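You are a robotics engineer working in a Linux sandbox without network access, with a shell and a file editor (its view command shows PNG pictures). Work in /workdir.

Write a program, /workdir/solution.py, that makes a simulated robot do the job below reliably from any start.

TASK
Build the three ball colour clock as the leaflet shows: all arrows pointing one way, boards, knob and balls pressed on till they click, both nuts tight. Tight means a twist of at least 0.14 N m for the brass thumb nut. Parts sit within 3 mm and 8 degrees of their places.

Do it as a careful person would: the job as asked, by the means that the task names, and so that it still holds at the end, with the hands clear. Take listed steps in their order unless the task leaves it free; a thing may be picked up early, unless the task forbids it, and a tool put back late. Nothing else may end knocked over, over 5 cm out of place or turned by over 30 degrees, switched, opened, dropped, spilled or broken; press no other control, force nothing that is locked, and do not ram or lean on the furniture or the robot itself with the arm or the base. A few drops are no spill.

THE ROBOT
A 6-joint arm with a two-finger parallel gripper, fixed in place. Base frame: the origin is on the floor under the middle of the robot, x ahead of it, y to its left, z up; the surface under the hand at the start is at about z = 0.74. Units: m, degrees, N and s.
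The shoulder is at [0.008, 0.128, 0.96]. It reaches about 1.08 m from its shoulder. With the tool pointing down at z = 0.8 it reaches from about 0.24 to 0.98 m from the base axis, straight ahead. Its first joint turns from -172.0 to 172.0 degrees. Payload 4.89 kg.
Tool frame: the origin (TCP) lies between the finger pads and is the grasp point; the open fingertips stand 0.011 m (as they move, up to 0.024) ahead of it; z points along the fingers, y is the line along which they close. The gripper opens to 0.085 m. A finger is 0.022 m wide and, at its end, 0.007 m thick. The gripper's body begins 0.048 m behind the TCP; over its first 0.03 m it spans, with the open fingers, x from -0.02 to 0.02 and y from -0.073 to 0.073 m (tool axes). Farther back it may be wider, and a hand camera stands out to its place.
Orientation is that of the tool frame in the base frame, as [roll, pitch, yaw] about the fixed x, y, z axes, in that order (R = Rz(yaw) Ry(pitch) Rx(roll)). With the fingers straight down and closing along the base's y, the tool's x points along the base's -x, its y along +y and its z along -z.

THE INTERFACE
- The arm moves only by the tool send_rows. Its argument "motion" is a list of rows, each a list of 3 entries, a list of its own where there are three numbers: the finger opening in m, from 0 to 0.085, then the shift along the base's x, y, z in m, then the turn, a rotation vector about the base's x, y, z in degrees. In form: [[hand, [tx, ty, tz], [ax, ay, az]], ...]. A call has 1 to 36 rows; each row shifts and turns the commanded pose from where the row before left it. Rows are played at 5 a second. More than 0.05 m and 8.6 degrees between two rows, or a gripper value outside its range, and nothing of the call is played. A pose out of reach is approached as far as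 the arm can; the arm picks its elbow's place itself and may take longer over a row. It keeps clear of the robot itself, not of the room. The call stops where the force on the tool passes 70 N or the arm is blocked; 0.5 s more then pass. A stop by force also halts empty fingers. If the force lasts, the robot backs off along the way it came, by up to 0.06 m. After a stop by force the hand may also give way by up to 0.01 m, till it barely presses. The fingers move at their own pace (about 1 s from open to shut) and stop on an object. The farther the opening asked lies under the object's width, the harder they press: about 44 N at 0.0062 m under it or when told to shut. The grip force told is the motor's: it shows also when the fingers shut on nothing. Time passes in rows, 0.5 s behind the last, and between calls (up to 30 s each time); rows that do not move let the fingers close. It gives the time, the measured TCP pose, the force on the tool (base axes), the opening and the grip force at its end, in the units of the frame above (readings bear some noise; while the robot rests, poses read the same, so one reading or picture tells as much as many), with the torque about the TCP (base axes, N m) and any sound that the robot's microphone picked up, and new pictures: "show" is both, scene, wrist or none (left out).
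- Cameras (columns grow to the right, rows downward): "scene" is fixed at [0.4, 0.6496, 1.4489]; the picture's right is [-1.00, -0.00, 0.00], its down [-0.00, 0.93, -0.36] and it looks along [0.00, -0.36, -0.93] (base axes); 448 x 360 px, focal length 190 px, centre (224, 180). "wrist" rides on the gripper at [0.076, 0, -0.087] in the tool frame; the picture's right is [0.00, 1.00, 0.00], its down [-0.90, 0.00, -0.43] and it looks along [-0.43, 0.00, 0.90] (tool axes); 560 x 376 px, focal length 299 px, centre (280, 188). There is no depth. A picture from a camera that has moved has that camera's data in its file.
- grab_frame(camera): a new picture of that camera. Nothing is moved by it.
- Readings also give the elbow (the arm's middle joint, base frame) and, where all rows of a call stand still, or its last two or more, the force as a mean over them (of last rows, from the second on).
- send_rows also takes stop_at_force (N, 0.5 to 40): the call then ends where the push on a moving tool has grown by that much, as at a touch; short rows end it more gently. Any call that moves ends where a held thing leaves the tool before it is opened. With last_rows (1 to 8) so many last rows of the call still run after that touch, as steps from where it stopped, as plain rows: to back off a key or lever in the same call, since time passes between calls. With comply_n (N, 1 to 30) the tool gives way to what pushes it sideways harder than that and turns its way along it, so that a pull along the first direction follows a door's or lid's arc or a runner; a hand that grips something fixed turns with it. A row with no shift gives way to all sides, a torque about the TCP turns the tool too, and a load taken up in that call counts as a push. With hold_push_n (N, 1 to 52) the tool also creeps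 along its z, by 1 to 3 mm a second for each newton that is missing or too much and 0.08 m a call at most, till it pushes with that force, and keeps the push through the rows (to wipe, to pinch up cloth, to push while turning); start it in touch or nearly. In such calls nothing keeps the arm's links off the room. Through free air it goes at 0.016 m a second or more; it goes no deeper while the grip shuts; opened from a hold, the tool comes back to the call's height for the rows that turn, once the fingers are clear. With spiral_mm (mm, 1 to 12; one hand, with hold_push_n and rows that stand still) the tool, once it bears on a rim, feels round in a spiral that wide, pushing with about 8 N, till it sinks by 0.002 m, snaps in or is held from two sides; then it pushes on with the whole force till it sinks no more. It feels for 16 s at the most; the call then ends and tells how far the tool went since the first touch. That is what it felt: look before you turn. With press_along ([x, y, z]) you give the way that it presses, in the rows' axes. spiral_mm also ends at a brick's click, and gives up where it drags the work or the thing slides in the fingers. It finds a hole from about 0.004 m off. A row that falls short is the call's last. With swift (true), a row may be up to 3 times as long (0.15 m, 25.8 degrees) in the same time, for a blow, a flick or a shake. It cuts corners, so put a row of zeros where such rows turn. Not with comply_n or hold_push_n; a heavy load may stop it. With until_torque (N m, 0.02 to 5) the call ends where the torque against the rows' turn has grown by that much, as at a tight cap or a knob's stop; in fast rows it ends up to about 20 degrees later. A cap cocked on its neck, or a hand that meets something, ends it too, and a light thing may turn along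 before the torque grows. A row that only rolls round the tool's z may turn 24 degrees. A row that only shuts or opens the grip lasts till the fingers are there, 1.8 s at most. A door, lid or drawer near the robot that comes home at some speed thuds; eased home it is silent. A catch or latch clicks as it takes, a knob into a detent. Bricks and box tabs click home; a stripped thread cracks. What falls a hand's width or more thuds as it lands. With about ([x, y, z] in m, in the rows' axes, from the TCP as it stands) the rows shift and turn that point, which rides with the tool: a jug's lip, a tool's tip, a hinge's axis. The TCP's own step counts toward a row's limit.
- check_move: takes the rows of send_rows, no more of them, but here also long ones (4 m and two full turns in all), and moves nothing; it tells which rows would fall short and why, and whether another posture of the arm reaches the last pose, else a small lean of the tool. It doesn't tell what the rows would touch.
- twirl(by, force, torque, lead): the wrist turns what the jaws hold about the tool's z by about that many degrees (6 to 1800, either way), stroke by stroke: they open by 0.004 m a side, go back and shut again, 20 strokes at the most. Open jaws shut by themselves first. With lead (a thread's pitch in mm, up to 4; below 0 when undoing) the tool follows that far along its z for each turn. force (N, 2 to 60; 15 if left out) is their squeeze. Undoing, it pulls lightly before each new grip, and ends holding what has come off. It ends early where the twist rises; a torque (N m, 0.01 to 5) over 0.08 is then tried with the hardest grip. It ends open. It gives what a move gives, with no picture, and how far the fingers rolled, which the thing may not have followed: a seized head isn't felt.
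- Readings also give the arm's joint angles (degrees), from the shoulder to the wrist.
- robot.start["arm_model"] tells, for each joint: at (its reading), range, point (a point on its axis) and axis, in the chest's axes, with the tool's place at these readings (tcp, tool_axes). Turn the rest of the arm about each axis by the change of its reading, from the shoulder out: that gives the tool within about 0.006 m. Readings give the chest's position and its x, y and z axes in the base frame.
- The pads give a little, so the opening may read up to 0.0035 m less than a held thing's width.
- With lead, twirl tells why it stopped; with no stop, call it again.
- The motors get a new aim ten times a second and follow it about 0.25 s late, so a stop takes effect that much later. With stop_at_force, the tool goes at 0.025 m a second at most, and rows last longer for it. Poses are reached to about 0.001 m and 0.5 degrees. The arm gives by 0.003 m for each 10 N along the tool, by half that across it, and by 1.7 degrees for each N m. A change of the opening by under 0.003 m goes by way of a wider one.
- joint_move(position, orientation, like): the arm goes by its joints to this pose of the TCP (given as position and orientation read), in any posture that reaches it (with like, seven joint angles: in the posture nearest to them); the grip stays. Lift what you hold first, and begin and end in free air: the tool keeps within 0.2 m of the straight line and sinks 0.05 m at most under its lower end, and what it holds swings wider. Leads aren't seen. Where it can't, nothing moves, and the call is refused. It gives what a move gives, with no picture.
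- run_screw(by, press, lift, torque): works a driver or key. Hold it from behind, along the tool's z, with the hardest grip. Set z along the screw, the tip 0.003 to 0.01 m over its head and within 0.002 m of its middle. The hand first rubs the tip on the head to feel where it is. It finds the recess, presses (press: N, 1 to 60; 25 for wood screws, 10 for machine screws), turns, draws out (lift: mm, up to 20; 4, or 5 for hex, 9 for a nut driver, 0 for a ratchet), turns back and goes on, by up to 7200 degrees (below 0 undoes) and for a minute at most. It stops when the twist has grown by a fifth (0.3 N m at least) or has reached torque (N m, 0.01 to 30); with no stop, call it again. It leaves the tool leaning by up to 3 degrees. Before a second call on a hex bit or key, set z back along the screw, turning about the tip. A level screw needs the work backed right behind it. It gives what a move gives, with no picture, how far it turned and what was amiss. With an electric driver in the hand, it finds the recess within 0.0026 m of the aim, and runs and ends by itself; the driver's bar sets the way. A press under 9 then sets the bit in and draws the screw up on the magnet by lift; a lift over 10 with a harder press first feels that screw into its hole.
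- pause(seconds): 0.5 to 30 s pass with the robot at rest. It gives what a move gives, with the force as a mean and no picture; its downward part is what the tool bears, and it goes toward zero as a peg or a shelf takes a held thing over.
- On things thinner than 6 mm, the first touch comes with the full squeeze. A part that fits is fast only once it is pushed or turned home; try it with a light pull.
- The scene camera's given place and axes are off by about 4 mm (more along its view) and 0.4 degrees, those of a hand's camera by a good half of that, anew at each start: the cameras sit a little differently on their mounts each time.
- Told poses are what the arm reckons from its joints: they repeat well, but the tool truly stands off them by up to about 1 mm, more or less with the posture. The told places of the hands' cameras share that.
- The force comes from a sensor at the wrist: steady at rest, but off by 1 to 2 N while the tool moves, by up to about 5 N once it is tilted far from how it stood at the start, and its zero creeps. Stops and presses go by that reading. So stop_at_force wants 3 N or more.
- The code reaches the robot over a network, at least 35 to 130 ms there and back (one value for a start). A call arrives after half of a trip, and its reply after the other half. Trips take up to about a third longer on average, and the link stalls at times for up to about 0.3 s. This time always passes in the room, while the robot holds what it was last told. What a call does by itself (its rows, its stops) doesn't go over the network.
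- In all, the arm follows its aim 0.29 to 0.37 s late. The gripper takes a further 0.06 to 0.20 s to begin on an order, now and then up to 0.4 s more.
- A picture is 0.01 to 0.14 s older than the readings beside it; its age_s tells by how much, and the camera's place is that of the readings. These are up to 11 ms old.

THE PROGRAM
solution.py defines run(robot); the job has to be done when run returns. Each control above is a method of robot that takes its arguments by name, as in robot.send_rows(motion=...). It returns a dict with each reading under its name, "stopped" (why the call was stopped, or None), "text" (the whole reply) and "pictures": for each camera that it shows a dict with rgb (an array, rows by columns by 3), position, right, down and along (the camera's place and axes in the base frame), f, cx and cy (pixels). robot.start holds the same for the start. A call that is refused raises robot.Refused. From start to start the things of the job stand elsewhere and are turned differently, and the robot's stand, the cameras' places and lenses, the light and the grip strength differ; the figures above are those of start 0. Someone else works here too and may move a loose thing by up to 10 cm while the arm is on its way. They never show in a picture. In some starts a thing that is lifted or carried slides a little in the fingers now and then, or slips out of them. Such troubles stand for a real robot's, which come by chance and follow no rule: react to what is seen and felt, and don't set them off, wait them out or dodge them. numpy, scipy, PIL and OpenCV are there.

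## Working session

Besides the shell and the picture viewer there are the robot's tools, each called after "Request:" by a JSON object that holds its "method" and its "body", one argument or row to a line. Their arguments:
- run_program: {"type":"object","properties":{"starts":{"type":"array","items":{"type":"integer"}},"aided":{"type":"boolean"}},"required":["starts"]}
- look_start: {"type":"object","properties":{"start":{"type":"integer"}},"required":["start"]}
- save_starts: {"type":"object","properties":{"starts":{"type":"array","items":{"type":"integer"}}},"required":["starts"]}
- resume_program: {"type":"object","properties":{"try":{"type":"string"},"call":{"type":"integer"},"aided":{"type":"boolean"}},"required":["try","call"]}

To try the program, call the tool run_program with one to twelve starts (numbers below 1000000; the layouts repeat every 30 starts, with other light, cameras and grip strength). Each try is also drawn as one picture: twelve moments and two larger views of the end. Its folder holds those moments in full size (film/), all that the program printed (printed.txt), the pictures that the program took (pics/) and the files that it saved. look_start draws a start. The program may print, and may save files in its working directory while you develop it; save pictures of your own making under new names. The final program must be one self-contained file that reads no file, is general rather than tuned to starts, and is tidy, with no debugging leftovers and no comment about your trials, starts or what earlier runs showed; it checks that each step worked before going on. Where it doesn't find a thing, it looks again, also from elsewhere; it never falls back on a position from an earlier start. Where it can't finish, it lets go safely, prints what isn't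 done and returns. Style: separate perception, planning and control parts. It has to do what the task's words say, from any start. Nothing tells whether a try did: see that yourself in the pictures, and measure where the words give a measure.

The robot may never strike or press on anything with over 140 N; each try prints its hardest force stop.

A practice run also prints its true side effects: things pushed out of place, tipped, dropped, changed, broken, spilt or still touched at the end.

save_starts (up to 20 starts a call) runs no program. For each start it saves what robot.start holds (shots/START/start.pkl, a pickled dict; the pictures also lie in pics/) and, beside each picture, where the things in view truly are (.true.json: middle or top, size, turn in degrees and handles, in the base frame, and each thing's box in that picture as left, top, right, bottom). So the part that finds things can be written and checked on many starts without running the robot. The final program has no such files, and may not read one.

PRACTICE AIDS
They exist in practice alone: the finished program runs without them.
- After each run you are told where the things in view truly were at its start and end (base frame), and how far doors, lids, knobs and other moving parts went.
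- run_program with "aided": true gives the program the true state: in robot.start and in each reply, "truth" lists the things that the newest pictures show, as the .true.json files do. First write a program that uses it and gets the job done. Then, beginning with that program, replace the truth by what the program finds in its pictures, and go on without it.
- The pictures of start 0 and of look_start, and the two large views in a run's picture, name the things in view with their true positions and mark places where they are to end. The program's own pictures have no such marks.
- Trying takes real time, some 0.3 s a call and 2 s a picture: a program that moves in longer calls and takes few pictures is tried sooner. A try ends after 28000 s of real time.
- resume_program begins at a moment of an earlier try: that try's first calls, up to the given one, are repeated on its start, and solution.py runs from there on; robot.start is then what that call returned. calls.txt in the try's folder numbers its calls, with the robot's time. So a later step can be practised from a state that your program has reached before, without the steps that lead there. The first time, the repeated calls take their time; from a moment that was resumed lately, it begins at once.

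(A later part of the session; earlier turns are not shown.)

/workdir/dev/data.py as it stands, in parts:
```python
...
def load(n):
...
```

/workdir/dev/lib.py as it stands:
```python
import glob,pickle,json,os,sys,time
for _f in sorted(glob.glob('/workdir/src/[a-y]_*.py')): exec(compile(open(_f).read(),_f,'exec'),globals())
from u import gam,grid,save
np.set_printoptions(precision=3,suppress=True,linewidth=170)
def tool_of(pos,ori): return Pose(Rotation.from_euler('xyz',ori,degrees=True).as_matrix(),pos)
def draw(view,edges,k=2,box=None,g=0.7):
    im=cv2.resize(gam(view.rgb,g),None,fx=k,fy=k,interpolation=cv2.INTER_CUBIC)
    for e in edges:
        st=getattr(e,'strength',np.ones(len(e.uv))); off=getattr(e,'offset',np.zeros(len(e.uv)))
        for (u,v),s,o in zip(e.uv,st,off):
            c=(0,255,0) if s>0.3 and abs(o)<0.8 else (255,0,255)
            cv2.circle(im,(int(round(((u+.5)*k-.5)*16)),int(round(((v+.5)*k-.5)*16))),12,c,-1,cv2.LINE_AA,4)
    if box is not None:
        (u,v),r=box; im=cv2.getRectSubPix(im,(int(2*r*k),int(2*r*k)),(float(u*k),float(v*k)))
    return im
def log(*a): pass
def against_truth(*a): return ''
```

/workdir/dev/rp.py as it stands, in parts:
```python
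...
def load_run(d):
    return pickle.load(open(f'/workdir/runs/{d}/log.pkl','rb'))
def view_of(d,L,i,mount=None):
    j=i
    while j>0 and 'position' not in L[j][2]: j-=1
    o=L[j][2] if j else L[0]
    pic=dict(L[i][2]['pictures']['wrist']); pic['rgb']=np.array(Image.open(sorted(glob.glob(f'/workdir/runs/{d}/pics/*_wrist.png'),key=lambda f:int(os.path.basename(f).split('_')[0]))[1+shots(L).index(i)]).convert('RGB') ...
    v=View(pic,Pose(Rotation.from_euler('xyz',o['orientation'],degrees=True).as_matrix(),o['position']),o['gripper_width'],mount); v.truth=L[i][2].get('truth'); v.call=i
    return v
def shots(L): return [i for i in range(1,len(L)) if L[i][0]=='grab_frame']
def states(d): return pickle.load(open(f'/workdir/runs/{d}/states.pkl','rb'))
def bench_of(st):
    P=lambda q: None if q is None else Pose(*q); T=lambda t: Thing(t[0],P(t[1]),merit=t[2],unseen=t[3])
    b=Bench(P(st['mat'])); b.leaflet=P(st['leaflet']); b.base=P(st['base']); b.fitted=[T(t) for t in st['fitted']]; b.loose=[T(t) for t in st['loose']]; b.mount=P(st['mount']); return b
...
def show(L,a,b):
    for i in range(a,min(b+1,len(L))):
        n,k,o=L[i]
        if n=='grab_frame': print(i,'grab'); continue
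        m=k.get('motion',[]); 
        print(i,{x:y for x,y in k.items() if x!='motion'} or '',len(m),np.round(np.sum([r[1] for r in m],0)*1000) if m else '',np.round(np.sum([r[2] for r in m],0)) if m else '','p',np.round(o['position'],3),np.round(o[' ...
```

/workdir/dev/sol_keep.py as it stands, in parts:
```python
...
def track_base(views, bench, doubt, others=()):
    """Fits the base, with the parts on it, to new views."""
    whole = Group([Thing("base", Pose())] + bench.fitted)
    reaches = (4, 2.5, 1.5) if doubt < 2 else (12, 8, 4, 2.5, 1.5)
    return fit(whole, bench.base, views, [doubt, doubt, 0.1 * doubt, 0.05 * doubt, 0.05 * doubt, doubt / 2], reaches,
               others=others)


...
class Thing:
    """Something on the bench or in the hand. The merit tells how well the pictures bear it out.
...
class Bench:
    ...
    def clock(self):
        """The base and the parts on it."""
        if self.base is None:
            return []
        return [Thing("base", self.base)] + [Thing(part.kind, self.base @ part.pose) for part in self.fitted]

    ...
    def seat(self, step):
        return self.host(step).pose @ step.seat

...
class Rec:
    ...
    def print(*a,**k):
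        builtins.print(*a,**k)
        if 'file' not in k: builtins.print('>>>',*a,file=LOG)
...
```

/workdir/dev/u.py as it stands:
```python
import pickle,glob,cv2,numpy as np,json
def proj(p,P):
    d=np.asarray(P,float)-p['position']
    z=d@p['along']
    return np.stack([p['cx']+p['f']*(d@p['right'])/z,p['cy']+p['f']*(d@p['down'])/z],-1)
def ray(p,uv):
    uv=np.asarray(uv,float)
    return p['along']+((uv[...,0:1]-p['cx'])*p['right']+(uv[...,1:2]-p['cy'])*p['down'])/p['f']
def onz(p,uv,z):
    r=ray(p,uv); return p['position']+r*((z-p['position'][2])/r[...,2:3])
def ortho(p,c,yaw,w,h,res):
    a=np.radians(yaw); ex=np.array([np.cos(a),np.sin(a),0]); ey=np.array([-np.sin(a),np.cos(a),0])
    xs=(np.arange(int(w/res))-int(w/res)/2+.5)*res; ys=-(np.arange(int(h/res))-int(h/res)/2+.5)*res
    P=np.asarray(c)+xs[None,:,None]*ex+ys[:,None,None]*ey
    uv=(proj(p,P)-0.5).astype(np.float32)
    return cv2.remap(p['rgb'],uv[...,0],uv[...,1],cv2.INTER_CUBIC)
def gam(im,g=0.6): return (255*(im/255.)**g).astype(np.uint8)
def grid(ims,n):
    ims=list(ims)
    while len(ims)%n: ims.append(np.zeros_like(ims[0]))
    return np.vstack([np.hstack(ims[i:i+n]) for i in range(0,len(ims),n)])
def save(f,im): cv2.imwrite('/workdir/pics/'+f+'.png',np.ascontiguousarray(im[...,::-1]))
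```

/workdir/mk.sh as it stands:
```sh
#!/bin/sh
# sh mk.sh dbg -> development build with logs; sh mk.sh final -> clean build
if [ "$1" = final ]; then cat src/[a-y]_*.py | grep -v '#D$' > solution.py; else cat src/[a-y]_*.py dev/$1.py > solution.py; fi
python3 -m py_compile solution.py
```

```bash
cd /workdir; cat > solution.py <<'EOF'
import numpy as np
def run(robot):
    here = np.array(robot.start['position'][:2])
    def nut(o):
        c = [t for t in o.get('truth', []) if 'nut' in t['name']]
        return min(c, key=lambda t: np.linalg.norm(t['centre'][:2] - here))['yaw'] if c else None
    def send(g, spins, **k):
        o = robot.send_rows(motion=[[g, [0, 0, 0], [0, 0, s]] for s in spins], **k)
        if 'heard' in o['text']: print([l for l in o['text'].split('\n') if l.startswith('heard')])
        return o
    def series(tag, n, spins):
        out = [send(0.0, spins) for i in range(n)]
        print(tag, ' '.join('%.0f/%s:%.2f' % (o['orientation'][2], nut(o), o['ft_torque'][2]) for o in out))
    robot.grab_frame(camera='wrist')
    o = send(0.0284, [0, 0]); print('open', o['ft_torque'], nut(o))
    o = send(0.0, [0, 0]); print('shut', o['ft_torque'], o['finger_force'])
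    series('back', 24, [2, 2])
    o = send(0.0284, [0, 0]); print('open', o['ft_torque'], nut(o))
    send(0.0, [0, 0])
    series('fwd', 30, [-2, -2])
    o = send(0.0284, [0, 0]); print('open', o['ft_torque'], nut(o))
EOF
cd dev;  python3 -c "
from rp import *
L=load_run('024_start104')
show(L,465,482)" | cut -c1-150
```

```text
465 {'by': 1000, 'force': 15, 'torque': 0.12, 'lead': 1.0} 0   p [0.41  0.644 0.813] [-180.   -0.  169.] F [0.5, 0.3, 0.2] w 0.0336 j [ 51.  44.  79. 
466  2 [0. 0. 0.] [0. 0. 0.] p [0.41  0.644 0.813] [-180.   -0.  169.] F [0.1, 0.3, -0.1] w 0.0276 j [ 51.  44.  79. 122.  90.  62.]  
467  3 [-0. -0.  0.] [ 0. -1. -0.] p [0.41  0.644 0.813] [-180.    0.  169.] F [0.2, 0.2, 0.5] w 0.0276 j [ 51.  43.  80. 123.  90.  62.]  
468 {'stop_at_force': 6} 3 [-0. -0. -2.] [0. 0. 0.] p [0.41  0.644 0.811] [180.  -0. 169.] F [0.6, 0.0, 0.3] w 0.0276 j [ 51.  43.  80. 123.  90.  62.
469 {'stop_at_force': 6} 3 [0. 0. 0.] [-0. -0.  0.] p [0.41  0.644 0.811] [-180.    0.  169.] F [0.6, 0.1, 0.4] w 0.0276 j [ 51.  44.  80. 124.  90.  
470  2 [0. 0. 0.] [0. 0. 0.] p [0.41  0.644 0.811] [-180.    0.  169.] F [1.0, 0.4, 0.1] w 0.0211 j [ 51.  44.  80. 124.  90.  62.]  
471 {'until_torque': 0.19999999999999998} 36 [0. 0. 0.] [  0.   0. -36.] p [0.41  0.644 0.811] [-180.    0.  164.] F [0.3, 0.0, 0.3] w 0.0216 j [ 51. 
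472  2 [0. 0. 0.] [0. 0. 0.] p [0.41  0.644 0.811] [-180.    0.  165.] F [0.0, -0.2, 0.4] w 0.0281 j [ 51.  44.  80. 124.  90.  66.]  
473  3 [ 0. -0.  0.] [ 0.  0. -0.] p [0.41  0.644 0.811] [-180.    0.  165.] F [0.4, -0.2, 0.4] w 0.0281 j [ 51.  44.  80. 124.  90.  66.]  
474 {'stop_at_force': 6} 3 [ 0. -0.  0.] [ 0.  0. -0.] p [0.411 0.643 0.811] [180.  -0. 165.] F [0.2, -0.6, 0.3] w 0.0281 j [ 51.  44.  80. 123.  90. 
475 {'stop_at_force': 6} 3 [-0.  0.  0.] [-0. -0. -0.] p [0.411 0.643 0.811] [180.  -0. 165.] F [0.2, -0.3, 0.4] w 0.0281 j [ 51.  44.  80. 123.  90. 
476  2 [0. 0. 0.] [0. 0. 0.] p [0.41  0.643 0.812] [-180.    0.  165.] F [0.5, 1.2, -0.4] w 0.0216 j [ 51.  43.  80. 123.  90.  66.]  
477 {'until_torque': 0.19} 36 [0. 0. 0.] [  0.   0. -36.] p [0.41  0.643 0.812] [180.   0. 135.] F [0.3, -0.2, 0.2] w 0.0216 j [ 51.  43.  80. 123.  9
478  2 [0. 0. 0.] [0. 0. 0.] p [0.41  0.643 0.812] [180.   0. 135.] F [0.3, -0.2, -0.2] w 0.0288 j [ 51.  43.  80. 123.  90.  96.]  
479  6 [ 0.  0. 45.] [0. 0. 0.] p [0.41  0.643 0.857] [180.   0. 135.] F [-0.2, 0.2, 0.0] w 0.0288 j [ 51.  40.  78. 118.  90.  96.]  
480  2 [0. 0. 0.] [0. 0. 0.] p [0.41  0.643 0.856] [180.   0. 135.] F [0.0, 0.1, -0.1] w 0.0852 j [ 51.  40.  78. 118.  90.  96.]  
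481  5 [ 6. -6. 12.] [-11. -11.   1.] p [0.417 0.638 0.868] [-180.   15.  135.] F [-0.5, 0.6, -0.2] w 0.0852 j [ 55.  42.  73. 113. 105. 100.]  
482 grab
```

Request:
{"method": "resume_program", "body": {
  "try": "024_start117",
  "call": 530,
  "aided": true
}}

```text
start 117: the program ran to its end; ended at 1573 s after 60 calls; force stops 0; side effects: none; picture: runs/026_start117/film.png
truly, at the start (base frame, m): clock kit base middle [0.455, 0.467, 0.769], turned -45.0 degrees; black ball bar middle [0.307, 0.43, 0.765], turned 135.0 degrees; blue controller board middle [0.18, 0.6, 0.76], turned 91.0 degrees; red timekeeper board middle [0.225, 0.392, 0.746], turned 166.0 degrees; green lamp board middle [0.438, 0.636, 0.75], turned -50.0 degrees; green lamp board middle [0.551, 0.525, 0.747], turned -96.0 degrees; green lamp board middle [0.386, 0.684, 0.751], turned 16.0 degrees; brass thumb nut middle [0.615, 0.459, 0.747], turned -54.0 degrees; white diffuser ball middle [0.791, 0.195, 0.76], turned -120.0 degrees; white diffuser ball middle [0.377, 0.208, 0.76], turned 17.0 degrees; white diffuser ball middle [0.628, 0.161, 0.76], turned -63.0 degrees
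truly, at the end (base frame, m): clock kit base middle [0.455, 0.466, 0.769], turned -45.0 degrees; black ball bar middle [0.476, 0.488, 0.782], turned 135.0 degrees; blue controller board middle [0.408, 0.468, 0.77], turned -45.0 degrees; red timekeeper board middle [0.475, 0.401, 0.763], turned -46.0 degrees; brass thumb nut middle [0.544, 0.42, 0.788], turned -37.0 degrees; white diffuser ball middle [0.377, 0.208, 0.76], turned 17.0 degrees; grey project board middle [0.42, 0.431, 0.749], turned -45.0 degrees; colour clock leaflet middle [0.656, 0.643, 0.873], turned -39.0 degrees
open [-0.02, 0.0, 0.02] -32.0
shut [0.04, 0.05, 0.01] 40.3
back 166/-31.0:-0.25 170/-27.0:-0.20 174/-23.0:-0.14 178/-19.0:-0.10 -178/-15.0:-0.09 -174/-11.0:-0.07 -170/-7.0:-0.06 -166/-3.0:0.00 -162/1.0:-0.05 -158/5.0:-0.02 -154/9.0:-0.02 -150/13.0:-0.02 -146/17.0:-0.02 -142/21.0:-0.02 -138/25.0:-0.01 -134/29.0:-0.03 -130/33.0:-0.03 -126/37.0:0.00 -122/41.0:-0.01 -118/45.0:-0.02 -114/49.0:-0.04 -110/53.0:-0.02 -106/57.0:-0.01 -102/61.0:-0.02
open [0.1, -0.01, -0.01] 61.0
fwd -106/58.0:0.04 -110/54.0:0.01 -114/50.0:0.02 -118/46.0:0.04 -122/42.0:0.03 -126/38.0:0.03 -130/33.0:0.03 -134/30.0:0.03 -138/26.0:0.04 -142/22.0:0.04 -146/18.0:0.03 -150/14.0:0.03 -154/10.0:0.05 -158/6.0:0.05 -162/2.0:0.05 -166/-2.0:0.06 -170/-6.0:0.05 -174/-10.0:0.06 -178/-14.0:0.08 178/-18.0:0.14 174/-21.0:0.14 170/-24.0:0.15 166/-28.0:0.27 163/-30.0:0.33 159/-33.0:0.31 155/-35.0:0.36 151/-36.0:0.34 146/-36.0:0.25 142/-37.0:0.21 138/-37.0:0.15
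open [0.08, -0.03, 0.01] -37.0
```

```bash
cd /workdir; sed -i "s/series('back', 24, \[2, 2\])/series('back', 22, [1, 1])/; s/series('fwd', 30, \[-2, -2\])/series('fwd', 45, [-1, -1])/" solution.py
```

```text
(no output)
```

Request:
{"method": "resume_program", "body": {
  "try": "024_start104",
  "call": 478,
  "aided": true
}}

```text
start 104: the program ran to its end; ended at 1383 s after 73 calls; force stops 0; side effects: none; picture: runs/027_start104/film.png
truly, at the start (base frame, m): clock kit base middle [0.503, 0.605, 0.769], turned 140.0 degrees; black ball bar middle [0.379, 0.518, 0.762], turned 152.0 degrees; blue controller board middle [0.248, 0.849, 0.76], turned -142.0 degrees; red timekeeper board middle [0.171, 0.71, 0.754], turned -165.0 degrees; green lamp board middle [0.563, 0.693, 0.755], turned 134.0 degrees; green lamp board middle [0.234, 0.718, 0.755], turned -83.0 degrees; green lamp board middle [0.322, 0.885, 0.755], turned -153.0 degrees; orange setting knob middle [0.367, 0.911, 0.748], turned 127.0 degrees; brass thumb nut middle [0.672, 0.421, 0.755], turned -157.0 degrees; brass thumb nut middle [0.544, 0.31, 0.75], turned -29.0 degrees; white diffuser ball middle [0.801, 0.552, 0.76], turned -56.0 degrees; white diffuser ball middle [0.675, 0.322, 0.76], turned 21.0 degrees; white diffuser ball middle [0.48, 0.362, 0.76], turned -139.0 degrees; grey project board middle [0.455, 0.608, 0.749], turned -45.0 degrees
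truly, at the end (base frame, m): clock kit base middle [0.504, 0.605, 0.769], turned 140.0 degrees; black ball bar middle [0.484, 0.583, 0.782], turned -40.0 degrees; blue controller board middle [0.551, 0.608, 0.77], turned 140.0 degrees; red timekeeper board middle [0.478, 0.668, 0.763], turned 141.0 degrees; orange setting knob middle [0.535, 0.62, 0.78], turned 138.0 degrees; brass thumb nut middle [0.558, 0.521, 0.788], turned -114.0 degrees; brass thumb nut middle [0.41, 0.644, 0.788], turned -117.0 degrees; white diffuser ball middle [0.801, 0.552, 0.76], turned -56.0 degrees; white diffuser ball middle [0.48, 0.362, 0.76], turned -139.0 degrees; grey project board middle [0.455, 0.608, 0.749], turned -45.0 degrees; colour clock leaflet middle [0.657, 0.858, 0.873], turned -55.0 degrees
open [-0.01, 0.01, 0.0] -117.0
shut [0.02, -0.02, -0.01] 21.6
back 136/-117.0:-0.06 139/-117.0:-0.12 140/-116.0:-0.17 142/-116.0:-0.17 144/-114.0:-0.17 147/-112.0:-0.13 149/-110.0:-0.12 150/-109.0:-0.15 153/-106.0:-0.09 154/-105.0:-0.08 157/-102.0:-0.08 159/-101.0:-0.06 161/-98.0:-0.09 163/-96.0:-0.05 165/-94.0:-0.05 167/-92.0:-0.06 169/-90.0:-0.04 171/-88.0:-0.04 173/-86.0:-0.05 175/-84.0:-0.04 177/-82.0:-0.04 179/-80.0:-0.03
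open [0.03, 0.0, -0.02] -80.0
fwd 177/-82.0:0.01 175/-84.0:0.00 173/-85.0:0.00 171/-87.0:0.00 169/-89.0:0.02 167/-91.0:0.02 165/-92.0:0.01 163/-94.0:0.03 161/-96.0:0.05 159/-98.0:0.03 157/-100.0:0.06 155/-101.0:0.07 153/-103.0:0.08 151/-104.0:0.08 149/-106.0:0.08 147/-107.0:0.11 145/-108.0:0.13 143/-110.0:0.13 141/-111.0:0.15 139/-112.0:0.16 137/-114.0:0.16 135/-114.0:0.12 133/-114.0:0.11 131/-115.0:0.12 129/-115.0:0.11 127/-115.0:0.11 125/-115.0:0.10 123/-115.0:0.08 121/-115.0:0.08 119/-115.0:0.06 117/-115.0:0.03 115/-115.0:0.01 113/-115.0:0.01 111/-115.0:0.07 109/-115.0:0.13 107/-116.0:0.14 105/-116.0:0.15 103/-116.0:0.14 101/-117.0:0.12 99/-117.0:0.12 97/-117.0:0.13 95/-117.0:0.09 93/-117.0:0.11 91/-117.0:0.08 89/-118.0:0.08
open [0.04, -0.03, 0.0] -117.0
```

```bash
cd /workdir; sh mk.sh final; python3 dev/chk.py; awk 'length>120 {print FILENAME": "FNR": "$0}' src/*.py | grep -v '#D$'; grep -n "log(\|#D\|truth\|pickle\|open(" solution.py; python3 -m pyflakes solution.py 2>&1 | head; python3 -m pycodestyle --max-line-length=120 solution.py 2>&1 | head
```

```text
undefined set()
unused ['_', 'run']
unknown attrs set()
long [1118, 1752] lines 2299
src/g_bench.py: 1: # ======================================================================== planning: the bench and the room round the hand
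src/l_eyes.py: 35:         return self.view_from(self.ways.viewpoints(point, distance, self.arm.pose, self.arm.opening, eyes, slant, apart))
460:        dv, du = np.gradient(np.log(self.smooth + 25), axis=(0, 1))
655:    return np.log(rgb.sum(-1) + 20)
737:    change = np.log(rgb + 12) - np.log(behind + 12)
759:        shades = np.log(cv2.GaussianBlur(view.smooth, (0, 0), 0.8) + 12)
775:        now, then = np.log(view.smooth + 25), np.log(earlier.sample(earlier.pixel(points)) + 25)
python3.13: No module named pyflakes
python3.13: No module named pycodestyle
```

```bash
cd /workdir; grep -h "measured" runs/024_start*/log.txt | awk '{a=$2; h=$3; t=$4; m=$5; if(a>A)A=a; if(h>H)H=h; if(h<L)L=h; if(t>T)T=t; n++; if($7!="True")f++} END{print n,"max aside",A,"h",L,H,"turn",T,"notfast",f}'; grep -h "measured" runs/024_start*/log.txt | awk '$2>1.2 || $3>1.2 || $3<-1.2 || $4>3 || $5<0.5 || $7!="True"' | cut -c1-120; grep -h "press" runs/024_start*/log.txt | awk '{print $2}' | sort | uniq -c; grep -h "spiral" runs/024_start*/log.txt | cut -c1-200
```

```text
177 max aside stopped h -0.2 in turn snap', notfast 9
  measured 0.37 0.44 3.79 0.76 fast True T: [-0.2  0.3 -1.7] yaw -0 tilt 3
  measured 0.35 0.75 3.02 0.84 fast True T: [-0.4  0.5 -0.4] yaw 0 tilt 0
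   !  stopped in row 12: the held thing left the tool; the commanded pose is now the measured on
   !  stopped in row 9: the held thing left the tool; the commanded pose is now the measured one
  spiral 0.6 ['heard: snap', 'stopped in row 2: it sank and bears again, or is held from two sides; the commanded pose i
  measured 0.39 0.46 3.3 0.73 fast True T: [ 0.4 -0.2 -0.2] yaw 0 tilt 0
   !  stopped in row 22: the held thing left the tool; the commanded pose is now the measured on
   !  stopped in row 12: the held thing left the tool; the commanded pose is now the measured on
   !  stopped in row 9: the held thing left the tool; the commanded pose is now the measured one
  measured 0.24 1.25 0.0 0.78 fast True T: [-0.2 -0.3 -0.1] yaw 0 tilt 0
   !  stopped in row 21: the held thing left the tool; the commanded pose is now the measured on
  measured 0.14 0.27 3.02 0.7 fast True T: [ 0.2  0.4 -1.5] yaw 0 tilt 1
   !  stopped in row 29: the held thing left the tool; the commanded pose is now the measured on
  measured 0.18 2.61 1.17 0.77 fast False T: [ 0.1  0.  -0.2] yaw 0 tilt 0
  measured 0.24 0.67 3.48 0.71 fast True T: [ 0.4  0.2 -0.3] yaw 0 tilt 0
     59 11
  spiral 0.6 ['heard: snap', 'stopped in row 2: it sank and bears again, or is held from two sides; the commanded pose is now the measured one']
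```

View /workdir/runs/024_start110/film.png

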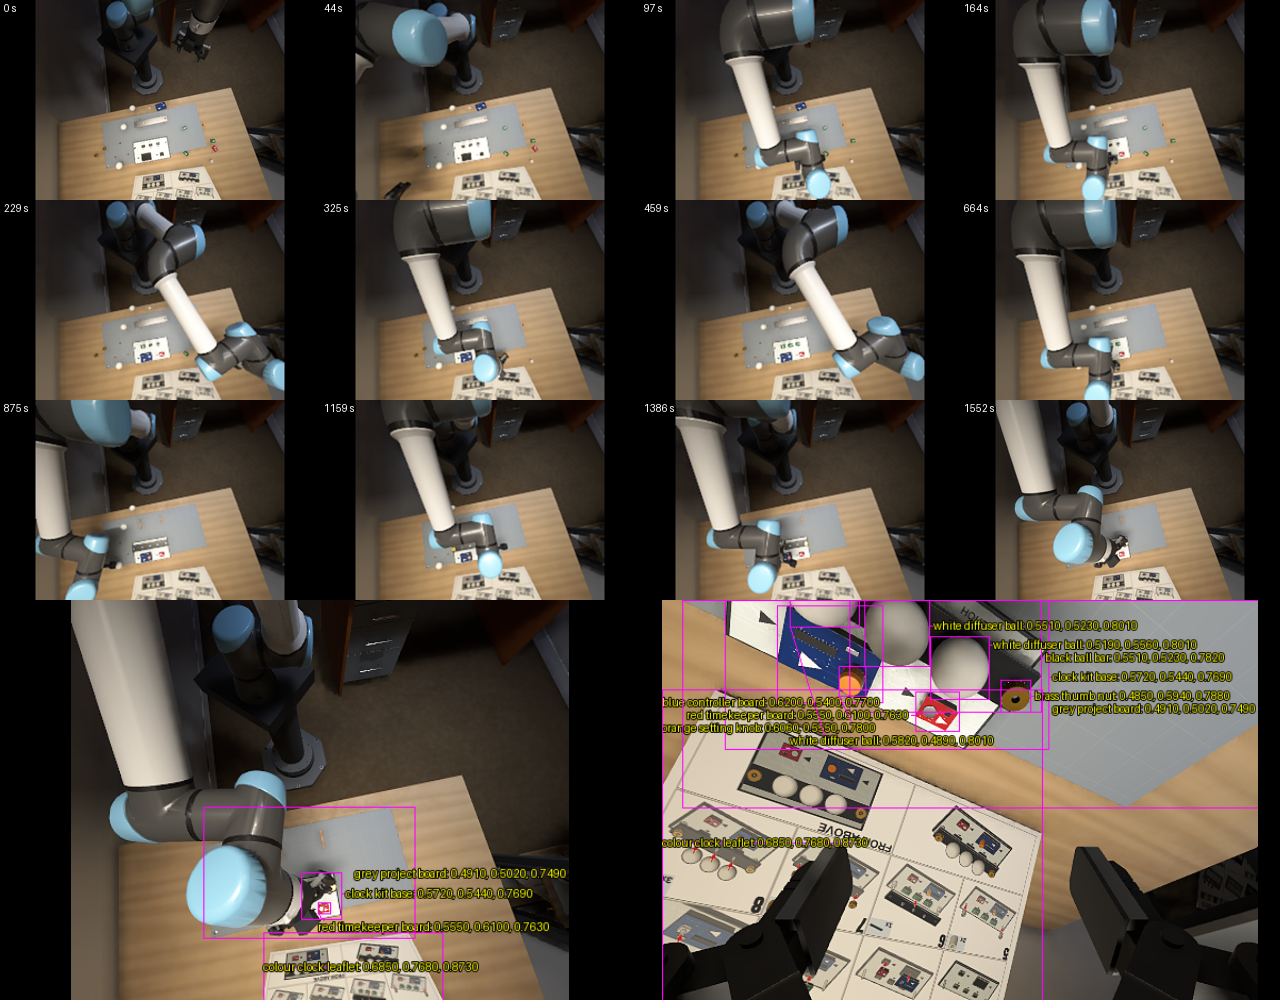

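```bash
cd /workdir; grep -B8 -A8 "measured 0.18 2.61" runs/024_start*/log.txt | grep -v "  base \[" | cut -c1-170; cat dev/lib.py; cat > dev/t9.py <<'EOF'
from rp import *
import sys
for n in sys.argv[1:]:
    d='024_start'+n; L=load_run(d); S=states(d); sh=shots(L)
    st=[s for s in S if len(s['fitted'])==13][0]
    b=bench_of(st); i=[k for k in sh if k>st['call']][0]
    v=view_of(d,L,i,b.mount)
    f=track_base([v],b,1.0); b.base=f.pose
    out=[]
    for step,t in zip(LEAFLET,b.clock()[1:]):
        g=fit(t.shape,t.pose,[v],[1,1,0.3,0.1,0.1,1],(2.5,1.5),others=b.clock())
        out.append('%s %.2f/%d'%(t.kind,g.support,g.count))
    print(n,'%.2f'%f.support,' '.join(out))
    b2=bench_of(st); b2.base=b.base
    t=Thing('ball',b.seat(LEAFLET[-1])); g=fit(t.shape,t.pose,[v],[1,1,0.3,0.1,0.1,1],(2.5,1.5),others=b.clock()); print('   absent ball %.2f/%d'%(g.support,g.count))
EOF
cd dev; OMP_NUM_THREADS=1 python3 t9.py 100 102 103 104 107 108 110 111 113 114 115 117
```

```text
runs/024_start115/log.txt-  touch 7.1 entry 10.0 [0.9, -2.0, -0.1]
runs/024_start115/log.txt-  started 6.64 [2.8, -1.6, 4.6] [0.24 0.16 0.01]
runs/024_start115/log.txt-  twirl 820.0 0.03 37.7 ['chest axes: [[1.0, 0.0, 0.0], [0.0, 1.0, 0.0], [0.0, 0.0, 1.0]]', 'fingers rolled: 579.0', 'strokes: 7']
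runs/024_start115/log.txt-  twirl 819.2 0.03 19.6 ['chest axes: [[1.0, 0.0, 0.0], [0.0, 1.0, 0.0], [0.0, 0.0, 1.0]]', 'fingers rolled: 308.0', 'strokes: 6']
runs/024_start115/log.txt-   !  the grip shut on nothing
runs/024_start115/log.txt-  twirl 821.0 0.0 -7.7 ['fingers rolled: 563.0', 'strokes: 5', 'stopped: the grip shut on nothing']
runs/024_start115/log.txt:  measured 0.18 2.61 1.17 0.77 fast False T: [ 0.1  0.  -0.2] yaw 0 tilt 0
runs/024_start115/log.txt-  started 2.55 [1.1, -0.5, 0.6] [ 0.19  0.06 -0.02]
runs/024_start115/log.txt-   !  the twist at the wrist rose to the torque asked for
runs/024_start115/log.txt-  twirl 815.6 0.03 7.7 ['fingers rolled: 503.0', 'strokes: 5', 'stopped: the twist at the wrist rose to the torque asked for']
runs/024_start115/log.txt-   !  stopped in row 4: the torque grew by the amount asked; the commanded pose is now the measu
runs/024_start115/log.txt-  tighten 0.21 0.0 True 3.2 [ 0.07  0.08 -0.08] 33.9
runs/024_start115/log.txt-   !  stopped in row 3: the torque grew by the amount asked; the commanded pose is now the measu
runs/024_start115/log.txt-  tighten 0.21 0.0 True 1.0 [ 0.13  0.07 -0.14] 33.9
import glob,pickle,json,os,sys,time
for _f in sorted(glob.glob('/workdir/src/[a-y]_*.py')): exec(compile(open(_f).read(),_f,'exec'),globals())
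from u import gam,grid,save
np.set_printoptions(precision=3,suppress=True,linewidth=170)
def tool_of(pos,ori): return Pose(Rotation.from_euler('xyz',ori,degrees=True).as_matrix(),pos)
def draw(view,edges,k=2,box=None,g=0.7):
    im=cv2.resize(gam(view.rgb,g),None,fx=k,fy=k,interpolation=cv2.INTER_CUBIC)
    for e in edges:
        st=getattr(e,'strength',np.ones(len(e.uv))); off=getattr(e,'offset',np.zeros(len(e.uv)))
        for (u,v),s,o in zip(e.uv,st,off):
            c=(0,255,0) if s>0.3 and abs(o)<0.8 else (255,0,255)
            cv2.circle(im,(int(round(((u+.5)*k-.5)*16)),int(round(((v+.5)*k-.5)*16))),12,c,-1,cv2.LINE_AA,4)
    if box is not None:
        (u,v),r=box; im=cv2.getRectSubPix(im,(int(2*r*k),int(2*r*k)),(float(u*k),float(v*k)))
    return im
def log(*a): pass
def against_truth(*a): return ''
100 0.77 red 0.71/326 blue 0.76/363 green 0.00/0 green 0.00/0 green 0.00/0 knob 0.83/47 spacer 0.00/0 spacer 0.00/0 bar 0.91/307 nut 0.82/28 nut 0.85/123 ball 0.84/46 ball 0.61/46
   absent ball 0.21/83
102 0.80 red 0.94/323 blue 0.71/365 green 0.00/0 green 0.00/0 green 0.00/0 knob 0.91/55 spacer 0.00/0 spacer 0.00/0 bar 0.86/343 nut 0.84/133 nut 0.77/124 ball 0.92/47 ball 0.59/47
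   absent ball 0.22/83
103 0.80 red 0.75/326 blue 0.85/393 green 0.00/0 green 0.00/0 green 0.00/0 knob 0.93/57 spacer 0.00/0 spacer 0.00/0 bar 0.90/312 nut 0.85/130 nut 0.78/48 ball 0.79/44 ball 0.62/83
   absent ball 0.21/83
104 0.77 red 0.74/327 blue 0.85/327 green 0.00/0 green 0.00/0 green 0.00/0 knob 0.91/50 spacer 0.00/0 spacer 0.00/0 bar 0.74/314 nut 0.83/70 nut 0.90/126 ball 0.81/49 ball 0.96/46
   absent ball 0.15/83
107 0.82 red 0.95/323 blue 0.79/310 green 0.00/0 green 0.00/0 green 0.00/0 knob 0.83/51 spacer 0.00/0 spacer 0.00/0 bar 0.92/323 nut 0.75/36 nut 0.89/124 ball 0.83/53 ball 0.71/83
   absent ball 0.27/83
108 0.83 red 0.93/286 blue 0.82/393 green 0.00/0 green 0.00/0 green 0.00/0 knob 0.81/51 spacer 0.00/0 spacer 0.00/0 bar 0.87/344 nut 0.86/133 nut 0.71/122 ball 0.89/48 ball 0.97/48
   absent ball 0.20/83
110 0.78 red 0.85/326 blue 0.89/363 green 0.00/0 green 0.00/0 green 0.00/0 knob 0.94/49 spacer 0.00/0 spacer 0.00/0 bar 0.78/343 nut 0.79/124 nut 0.82/133 ball 0.56/48 ball 0.77/73
   absent ball 0.28/83
111 0.83 red 0.89/321 blue 0.85/262 green 0.00/0 green 0.00/0 green 0.00/0 knob 0.88/50 spacer 0.00/0 spacer 0.00/0 bar 0.93/332 nut 0.89/99 nut 0.88/133 ball 0.91/57 ball 0.78/59
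   absent ball 0.27/83
113 0.76 red 0.68/326 blue 0.91/383 green 0.00/0 green 0.00/0 green 0.00/0 knob 0.80/46 spacer 0.00/0 spacer 0.00/0 bar 0.82/317 nut 0.73/118 nut 0.82/46 ball 0.65/44 ball 0.69/45
   absent ball 0.22/83
114 0.81 red 0.86/320 blue 0.87/363 green 0.00/0 green 0.00/0 green 0.00/0 knob 0.96/46 spacer 0.00/0 spacer 0.00/0 bar 0.65/311 nut 0.85/96 nut 0.84/133 ball 0.87/47 ball 0.96/45
   absent ball 0.19/83
115 0.83 red 0.83/325 blue 0.86/393 green 0.00/0 green 0.00/0 green 0.00/0 knob 0.87/54 spacer 0.00/0 spacer 0.00/0 bar 0.92/318 nut 0.88/134 nut 0.93/31 ball 0.83/49 ball 0.75/45
   absent ball 0.27/83
117 0.81 red 0.92/323 blue 0.70/337 green 0.00/0 green 0.00/0 green 0.00/0 knob 0.84/51 spacer 0.00/0 spacer 0.00/0 bar 0.84/345 nut 0.85/124 nut 0.70/121 ball 0.92/45 ball 0.81/50
   absent ball 0.20/83
```

```bash
cd /workdir/dev; export OMP_NUM_THREADS=1; python3 -c "
from rp import *
L=load_run('024_start115')
tw=[i for i in range(1,len(L)) if L[i][0]=='twirl']
print(tw)
show(L,tw[0]-7,tw[3]+1)
" 2>&1 | cut -c1-220; python3 - <<'EOF'
import pickle,glob
for d in sorted(glob.glob('/workdir/runs/024_start*')):
    L=pickle.load(open(d+'/log.pkl','rb'))
    print(d[-3:], [(o.get('fingers rolled'),o.get('strokes'),round(o['position'][2]*1000,1)) for n,k,o in L[1:] if n=='twirl'])
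EOF
```

```text
[355, 356, 357, 403, 404, 405, 418]
348 {'stop_at_force': 6} 3 [ 0. -0. -0.] [-0. -0. -0.] p [0.444 0.662 0.822] [180.  -3. -65.] F [0.6, -1.0, -0.1] w 0.022 j [ 50.  48.  70. 116.  92. -65.]  
349 {'stop_at_force': 5.0} 16 [  0.   0. -16.] [0. 0. 0.] p [0.444 0.662 0.814] [180.  -3. -65.] F [0.2, -0.9, 0.7] w 0.022 j [ 50.  48.  70. 117.  92. -65.] stopped in row 9: the force on the tool chang 
350 {'hold_push_n': 4, 'about': [-0.00018430521032225533, -0.00014029007259896975, -0.02074084825583067]} 25 [0. 0. 0.] [   0.    0. -200.] p [0.444 0.662 0.814] [180.  -3.  95.] F [0.5, -1.3, 5.4] w 0.0216 j [ 49.  46. 
351  2 [0. 0. 0.] [0. 0. 0.] p [0.444 0.662 0.814] [-180.   -3.   95.] F [0.7, -0.8, 0.6] w 0.0275 j [ 49.  46.  75. 123.  88. 134.]  
352  14 [0. 0. 0.] [-3. -2. 85.] p [0.444 0.662 0.812] [ 180.    0. -180.] F [0.7, -0.7, 0.0] w 0.0275 j [ 50.  47.  72. 120.  90.  50.]  
353 {'stop_at_force': 6} 3 [-0. -0.  2.] [-0.  0. -0.] p [0.444 0.662 0.813] [-180.   -0. -180.] F [1.0, -1.2, 0.0] w 0.0275 j [ 50.  47.  72. 119.  90.  50.]  
354 {'stop_at_force': 6} 3 [ 0. -0.  0.] [ 0. -0. -0.] p [0.444 0.662 0.814] [-180.   -0.  180.] F [0.7, -1.1, -0.2] w 0.0275 j [ 50.  47.  72. 119.  90.  50.]  
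355 {'by': 1000, 'force': 15, 'torque': 0.12, 'lead': 1.0} 0   p [0.444 0.662 0.812] [-180.    1.   80.] F [0.3, -0.8, 0.2] w 0.0328 j [ 50.  48.  72. 118.  90. 150.]  
356 {'by': 1000, 'force': 15, 'torque': 0.12, 'lead': 1.0} 0   p [0.444 0.662 0.81 ] [-179.    0.   80.] F [0.4, -1.4, 0.0] w 0.0328 j [ 50.  48.  72. 118.  89. 150.]  
357 {'by': 1000, 'force': 15, 'torque': 0.12, 'lead': 1.0} 0   p [0.444 0.662 0.81 ] [-179.   -1.  165.] F [0.4, -1.7, 0.4] w 0.0337 j [ 50.  48.  71. 118.  89.  64.] the twist at the wrist rose to the torque ask 
358  2 [0. 0. 0.] [0. 0. 0.] p [0.444 0.662 0.81 ] [-179.   -1.  165.] F [0.6, -1.4, 0.2] w 0.0284 j [ 50.  48.  71. 118.  89.  64.]  
359  3 [-0. -0.  0.] [ 0. -1.  0.] p [0.444 0.662 0.811] [-180.    0.  165.] F [0.3, -1.3, 0.2] w 0.0284 j [ 50.  48.  72. 120.  90.  64.]  
360 {'stop_at_force': 6} 3 [ 0. -0. -3.] [0. 0. 0.] p [0.444 0.661 0.808] [-180.    0.  165.] F [0.8, -1.0, 0.5] w 0.0284 j [ 50.  48.  73. 120.  90.  64.]  
361 {'stop_at_force': 6} 3 [0. 0. 0.] [0. 0. 0.] p [0.444 0.662 0.808] [-180.    0.  165.] F [0.5, -1.2, 0.2] w 0.0284 j [ 50.  48.  72. 120.  90.  64.]  
362  2 [0. 0. 0.] [0. 0. 0.] p [0.444 0.662 0.808] [-180.    0.  165.] F [0.5, -1.8, 0.0] w 0.0211 j [ 50.  48.  72. 120.  90.  64.]  
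363 {'until_torque': 0.21} 36 [0. 0. 0.] [  0.   0. -36.] p [0.444 0.662 0.808] [180.   0. 162.] F [0.5, -1.8, 0.4] w 0.0211 j [ 50.  48.  72. 120.  90.  67.] stopped in row 4: the torque grew by the amou 
364  2 [0. 0. 0.] [0. 0. 0.] p [0.444 0.662 0.808] [-180.    0.  163.] F [0.3, -1.2, -0.1] w 0.0284 j [ 50.  48.  72. 120.  90.  67.]  
365  3 [-0. -0.  0.] [ 0.  0. -0.] p [0.444 0.662 0.808] [180.   0. 162.] F [0.4, -1.3, 0.3] w 0.0284 j [ 50.  48.  72. 120.  90.  68.]  
366 {'stop_at_force': 6} 3 [-0. -0.  0.] [0. 0. 0.] p [0.444 0.662 0.808] [-180.    0.  163.] F [0.1, -1.3, 0.5] w 0.0284 j [ 50.  48.  72. 120.  90.  67.]  
367  2 [0. 0. 0.] [0. 0. 0.] p [0.444 0.662 0.808] [-180.    0.  163.] F [1.1, -0.7, 0.1] w 0.0211 j [ 50.  48.  72. 120.  90.  67.]  
368 {'until_torque': 0.19999999999999998} 36 [0. 0. 0.] [  0.   0. -36.] p [0.444 0.662 0.808] [180.   0. 162.] F [0.4, -2.0, 0.6] w 0.0211 j [ 50.  48.  72. 120.  90.  68.] stopped in row 3: the torque grew by the amou 
369  2 [0. 0. 0.] [0. 0. 0.] p [0.444 0.662 0.808] [-180.    0.  162.] F [0.4, -1.5, 0.4] w 0.0284 j [ 50.  48.  72. 120.  90.  68.]  
370  6 [ 0.  0. 45.] [0. 0. 0.] p [0.444 0.662 0.852] [-180.    0.  162.] F [0.5, -1.0, -0.3] w 0.0284 j [ 50.  45.  71. 115.  90.  68.]  
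371  2 [0. 0. 0.] [0. 0. 0.] p [0.444 0.662 0.852] [-180.    0.  162.] F [0.7, -1.4, -0.3] w 0.0851 j [ 50.  45.  71. 115.  90.  68.]  
372  5 [ 9. -2. 16.] [ -4. -14.   3.] p [0.452 0.66  0.869] [-180.   15.  165.] F [0.5, -2.0, 0.0] w 0.0851 j [ 54.  43.  73. 122. 104.  68.]  
373 grab
374  18 [-7.  7. -0.] [-14.  -1. -89.] p [0.446 0.666 0.869] [180.  25.  75.] F [0.8, -0.7, 0.5] w 0.0851 j [ 53.  62.  32.  71. 100. 160.]  
375 grab
376  8 [  32. -139.   49.] [ 39. -10.  -0.] p [0.479 0.528 0.918] [-180.  -15.   75.] F [0.1, -1.2, -0.4] w 0.0851 j [ 37.  24.  99. 135.  80. 142.]  
377 grab
378  8 [ -67. -196.  -90.] [-15.   4.  -0.] p [0.412 0.332 0.828] [180.  -0.  75.] F [0.5, -0.7, -0.1] w 0.0851 j [ 27.  15. 125. 140.  90. 132.]  
379 grab
380  22 [-1. 25.  4.] [-19. -31. 116.] p [0.412 0.356 0.832] [-180.   25. -165.] F [0.4, -2.7, 0.8] w 0.0851 j [ 34.  18. 136. 178.  98.  18.]  
381 grab
382  2 [0. 0. 0.] [0. 0. 0.] p [0.412 0.356 0.832] [-180.   25. -165.] F [0.1, -2.6, 0.9] w 0.0337 j [ 34.  18. 136. 178.  98.  18.]  
383  9 [  7.   3. -19.] [-7. 24.  2.] p [0.419 0.359 0.813] [ 180.    0. -163.] F [0.6, -2.0, 0.3] w 0.0337 j [ 30.  20. 122. 141.  90.  12.]  
384 grab
385 {'stop_at_force': 6} 6 [ -1.   0. -10.] [-0.  0. -0.] p [0.419 0.359 0.803] [ 180.   -0. -163.] F [0.8, -1.1, 0.3] w 0.0337 j [ 30.  21. 122. 142.  90.  13.]  
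386 {'stop_at_force': 6} 3 [ 0. -0.  0.] [-0. -0.  0.] p [0.419 0.359 0.803] [-180.   -0. -163.] F [0.4, -1.1, 0.0] w 0.0337 j [ 30.  21. 122. 142.  90.  13.]  
387 {'stop_at_force': 6} 10 [  0.  -0. -22.] [ 0. -0. -0.] p [0.419 0.36  0.782] [ 180.    0. -163.] F [0.1, -0.8, 0.8] w 0.0337 j [ 30.  24. 122. 146.  90.  13.]  
388 {'stop_at_force': 6} 8 [ 0. -0. -8.] [-0.  0. -0.] p [0.419 0.358 0.774] [-180.   -0. -164.] F [0.1, -1.4, 0.6] w 0.0337 j [ 30.  25. 122. 147.  90.  13.]  
389  2 [0. 0. 0.] [0. 0. 0.] p [0.419 0.359 0.774] [-180.   -0. -164.] F [0.0, -1.1, 0.6] w 0.022 j [ 30.  25. 122. 147.  90.  13.]  
390  6 [ 0.  0. 12.] [0. 0. 0.] p [0.419 0.358 0.785] [-180.   -0. -164.] F [0.5, -1.4, -0.7] w 0.022 j [ 30.  23. 122. 145.  90.  13.]  
391  5 [ 0. -0. 35.] [0. 0. 0.] p [0.419 0.359 0.821] [-180.   -0. -164.] F [0.9, -1.5, -0.5] w 0.022 j [ 30.  19. 121. 140.  90.  13.]  
392 grab
393  16 [161. 167.  15.] [ 1. -0. 76.] p [0.58  0.526 0.836] [180.   0. -87.] F [0.1, -1.3, -0.5] w 0.022 j [ 35.  42.  77. 120.  90. -58.]  
394 grab
395 {'stop_at_force': 6} 5 [ 1.  1. -7.] [-0. -0. -0.] p [0.58  0.526 0.828] [-180.    0.  -88.] F [0.2, -1.3, -0.2] w 0.022 j [ 35.  43.  78. 121.  90. -58.]  
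396 {'stop_at_force': 6} 3 [-0. -0.  0.] [0. 0. 0.] p [0.58  0.526 0.828] [180.   0. -87.] F [0.6, -0.9, -0.3] w 0.022 j [ 35.  43.  77. 120.  90. -58.]  
397 {'stop_at_force': 5.0} 16 [  0.   0. -16.] [0. 0. 0.] p [0.58  0.526 0.821] [180.   0. -87.] F [0.9, -2.0, -0.1] w 0.022 j [ 35.  44.  78. 121.  90. -58.] stopped in row 8: the force on the tool chang 
398 {'hold_push_n': 4, 'about': [-0.00022786824160381247, 4.075670675185439e-05, -0.026922487857482746]} 25 [0. 0. 0.] [   0.    0. -200.] p [0.58  0.526 0.821] [180.   0.  73.] F [2.8, -1.6, 4.6] w 0.022 j [ 35.  44.  7
399  2 [0. 0. 0.] [0. 0. 0.] p [0.58  0.526 0.821] [180.   0.  73.] F [0.7, -1.5, 0.3] w 0.0275 j [ 35.  44.  78. 122.  90. 142.]  
400  15 [-0. -0.  0.] [-0.  0. 92.] p [0.579 0.526 0.819] [-180.    0.  165.] F [0.3, -1.8, 0.2] w 0.0275 j [ 35.  44.  78. 122.  90.  50.]  
401 {'stop_at_force': 6} 3 [1. 0. 1.] [ 0.  0. -0.] p [0.58  0.526 0.82 ] [-180.    0.  165.] F [0.5, -1.4, 0.3] w 0.0275 j [ 35.  44.  78. 122.  90.  50.]  
402 {'stop_at_force': 6} 3 [-0.  0.  0.] [0. 0. 0.] p [0.58  0.527 0.821] [-180.    0.  165.] F [0.5, -1.6, 0.3] w 0.0275 j [ 35.  44.  78. 122.  90.  50.]  
403 {'by': 1000, 'force': 15, 'torque': 0.12, 'lead': 1.0} 0   p [0.58  0.527 0.82 ] [-179.   -0.  177.] F [0.2, -0.9, 0.1] w 0.0328 j [ 35.  44.  77. 120.  90.  38.]  
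404 {'by': 1000, 'force': 15, 'torque': 0.12, 'lead': 1.0} 0   p [0.58  0.527 0.819] [-179.   -1. -164.] F [0.6, -1.0, 0.0] w 0.0337 j [ 35.  44.  76. 119.  91.  20.]  
100 [(1000.0, 7, 812.5), (900.0, 6, 811.2), (61.0, 3, 811.2), (1000.0, 7, 812.5), (920.0, 6, 811.2), (38.0, 2, 811.3)]
102 [(1000.0, 7, 811.5), (900.0, 6, 809.6), (62.0, 3, 809.9), (1000.0, 7, 811.9), (900.0, 6, 810.0), (61.0, 3, 810.2)]
103 [(1000.0, 7, 810.2), (900.0, 6, 808.6), (62.0, 3, 808.7), (1000.0, 7, 810.0), (900.0, 6, 807.2), (62.0, 3, 807.1)]
104 [(1000.0, 7, 812.0), (920.0, 6, 810.7), (38.0, 2, 810.8), (1000.0, 7, 815.2), (900.0, 6, 812.8), (80.0, 3, 812.9)]
107 [(1000.0, 7, 813.0), (900.0, 6, 811.9), (61.0, 3, 812.3), (1000.0, 7, 812.7), (900.0, 6, 810.9), (61.0, 3, 810.9)]
108 [(1000.0, 7, 811.9), (900.0, 6, 809.3), (81.0, 3, 809.3), (1000.0, 7, 811.0), (900.0, 6, 808.5), (61.0, 3, 808.5)]
110 [(1000.0, 7, 811.8), (920.0, 6, 809.4), (38.0, 2, 809.6), (1000.0, 7, 810.1), (900.0, 6, 808.9), (80.0, 3, 808.5)]
111 [(1000.0, 7, 810.4), (900.0, 6, 809.4), (62.0, 3, 809.6), (1000.0, 7, 813.8), (910.0, 6, 811.2), (39.0, 2, 810.9)]
113 [(1000.0, 7, 812.9), (910.0, 6, 811.4), (39.0, 2, 811.5), (1000.0, 7, 814.3), (900.0, 6, 811.9), (81.0, 3, 812.1)]
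114 [(1000.0, 7, 813.9), (920.0, 6, 810.8), (39.0, 2, 811.0), (1000.0, 7, 811.6), (900.0, 6, 809.2), (62.0, 3, 808.9)]
115 [(1000.0, 7, 811.5), (900.0, 6, 810.3), (81.0, 3, 810.5), (579.0, 7, 820.0), (308.0, 6, 819.2), (563.0, 5, 821.0), (503.0, 5, 815.6)]
117 [(1000.0, 7, 812.4), (900.0, 6, 810.7), (80.0, 3, 811.0), (1000.0, 7, 812.6), (900.0, 6, 811.3), (61.0, 3, 811.1)]
```

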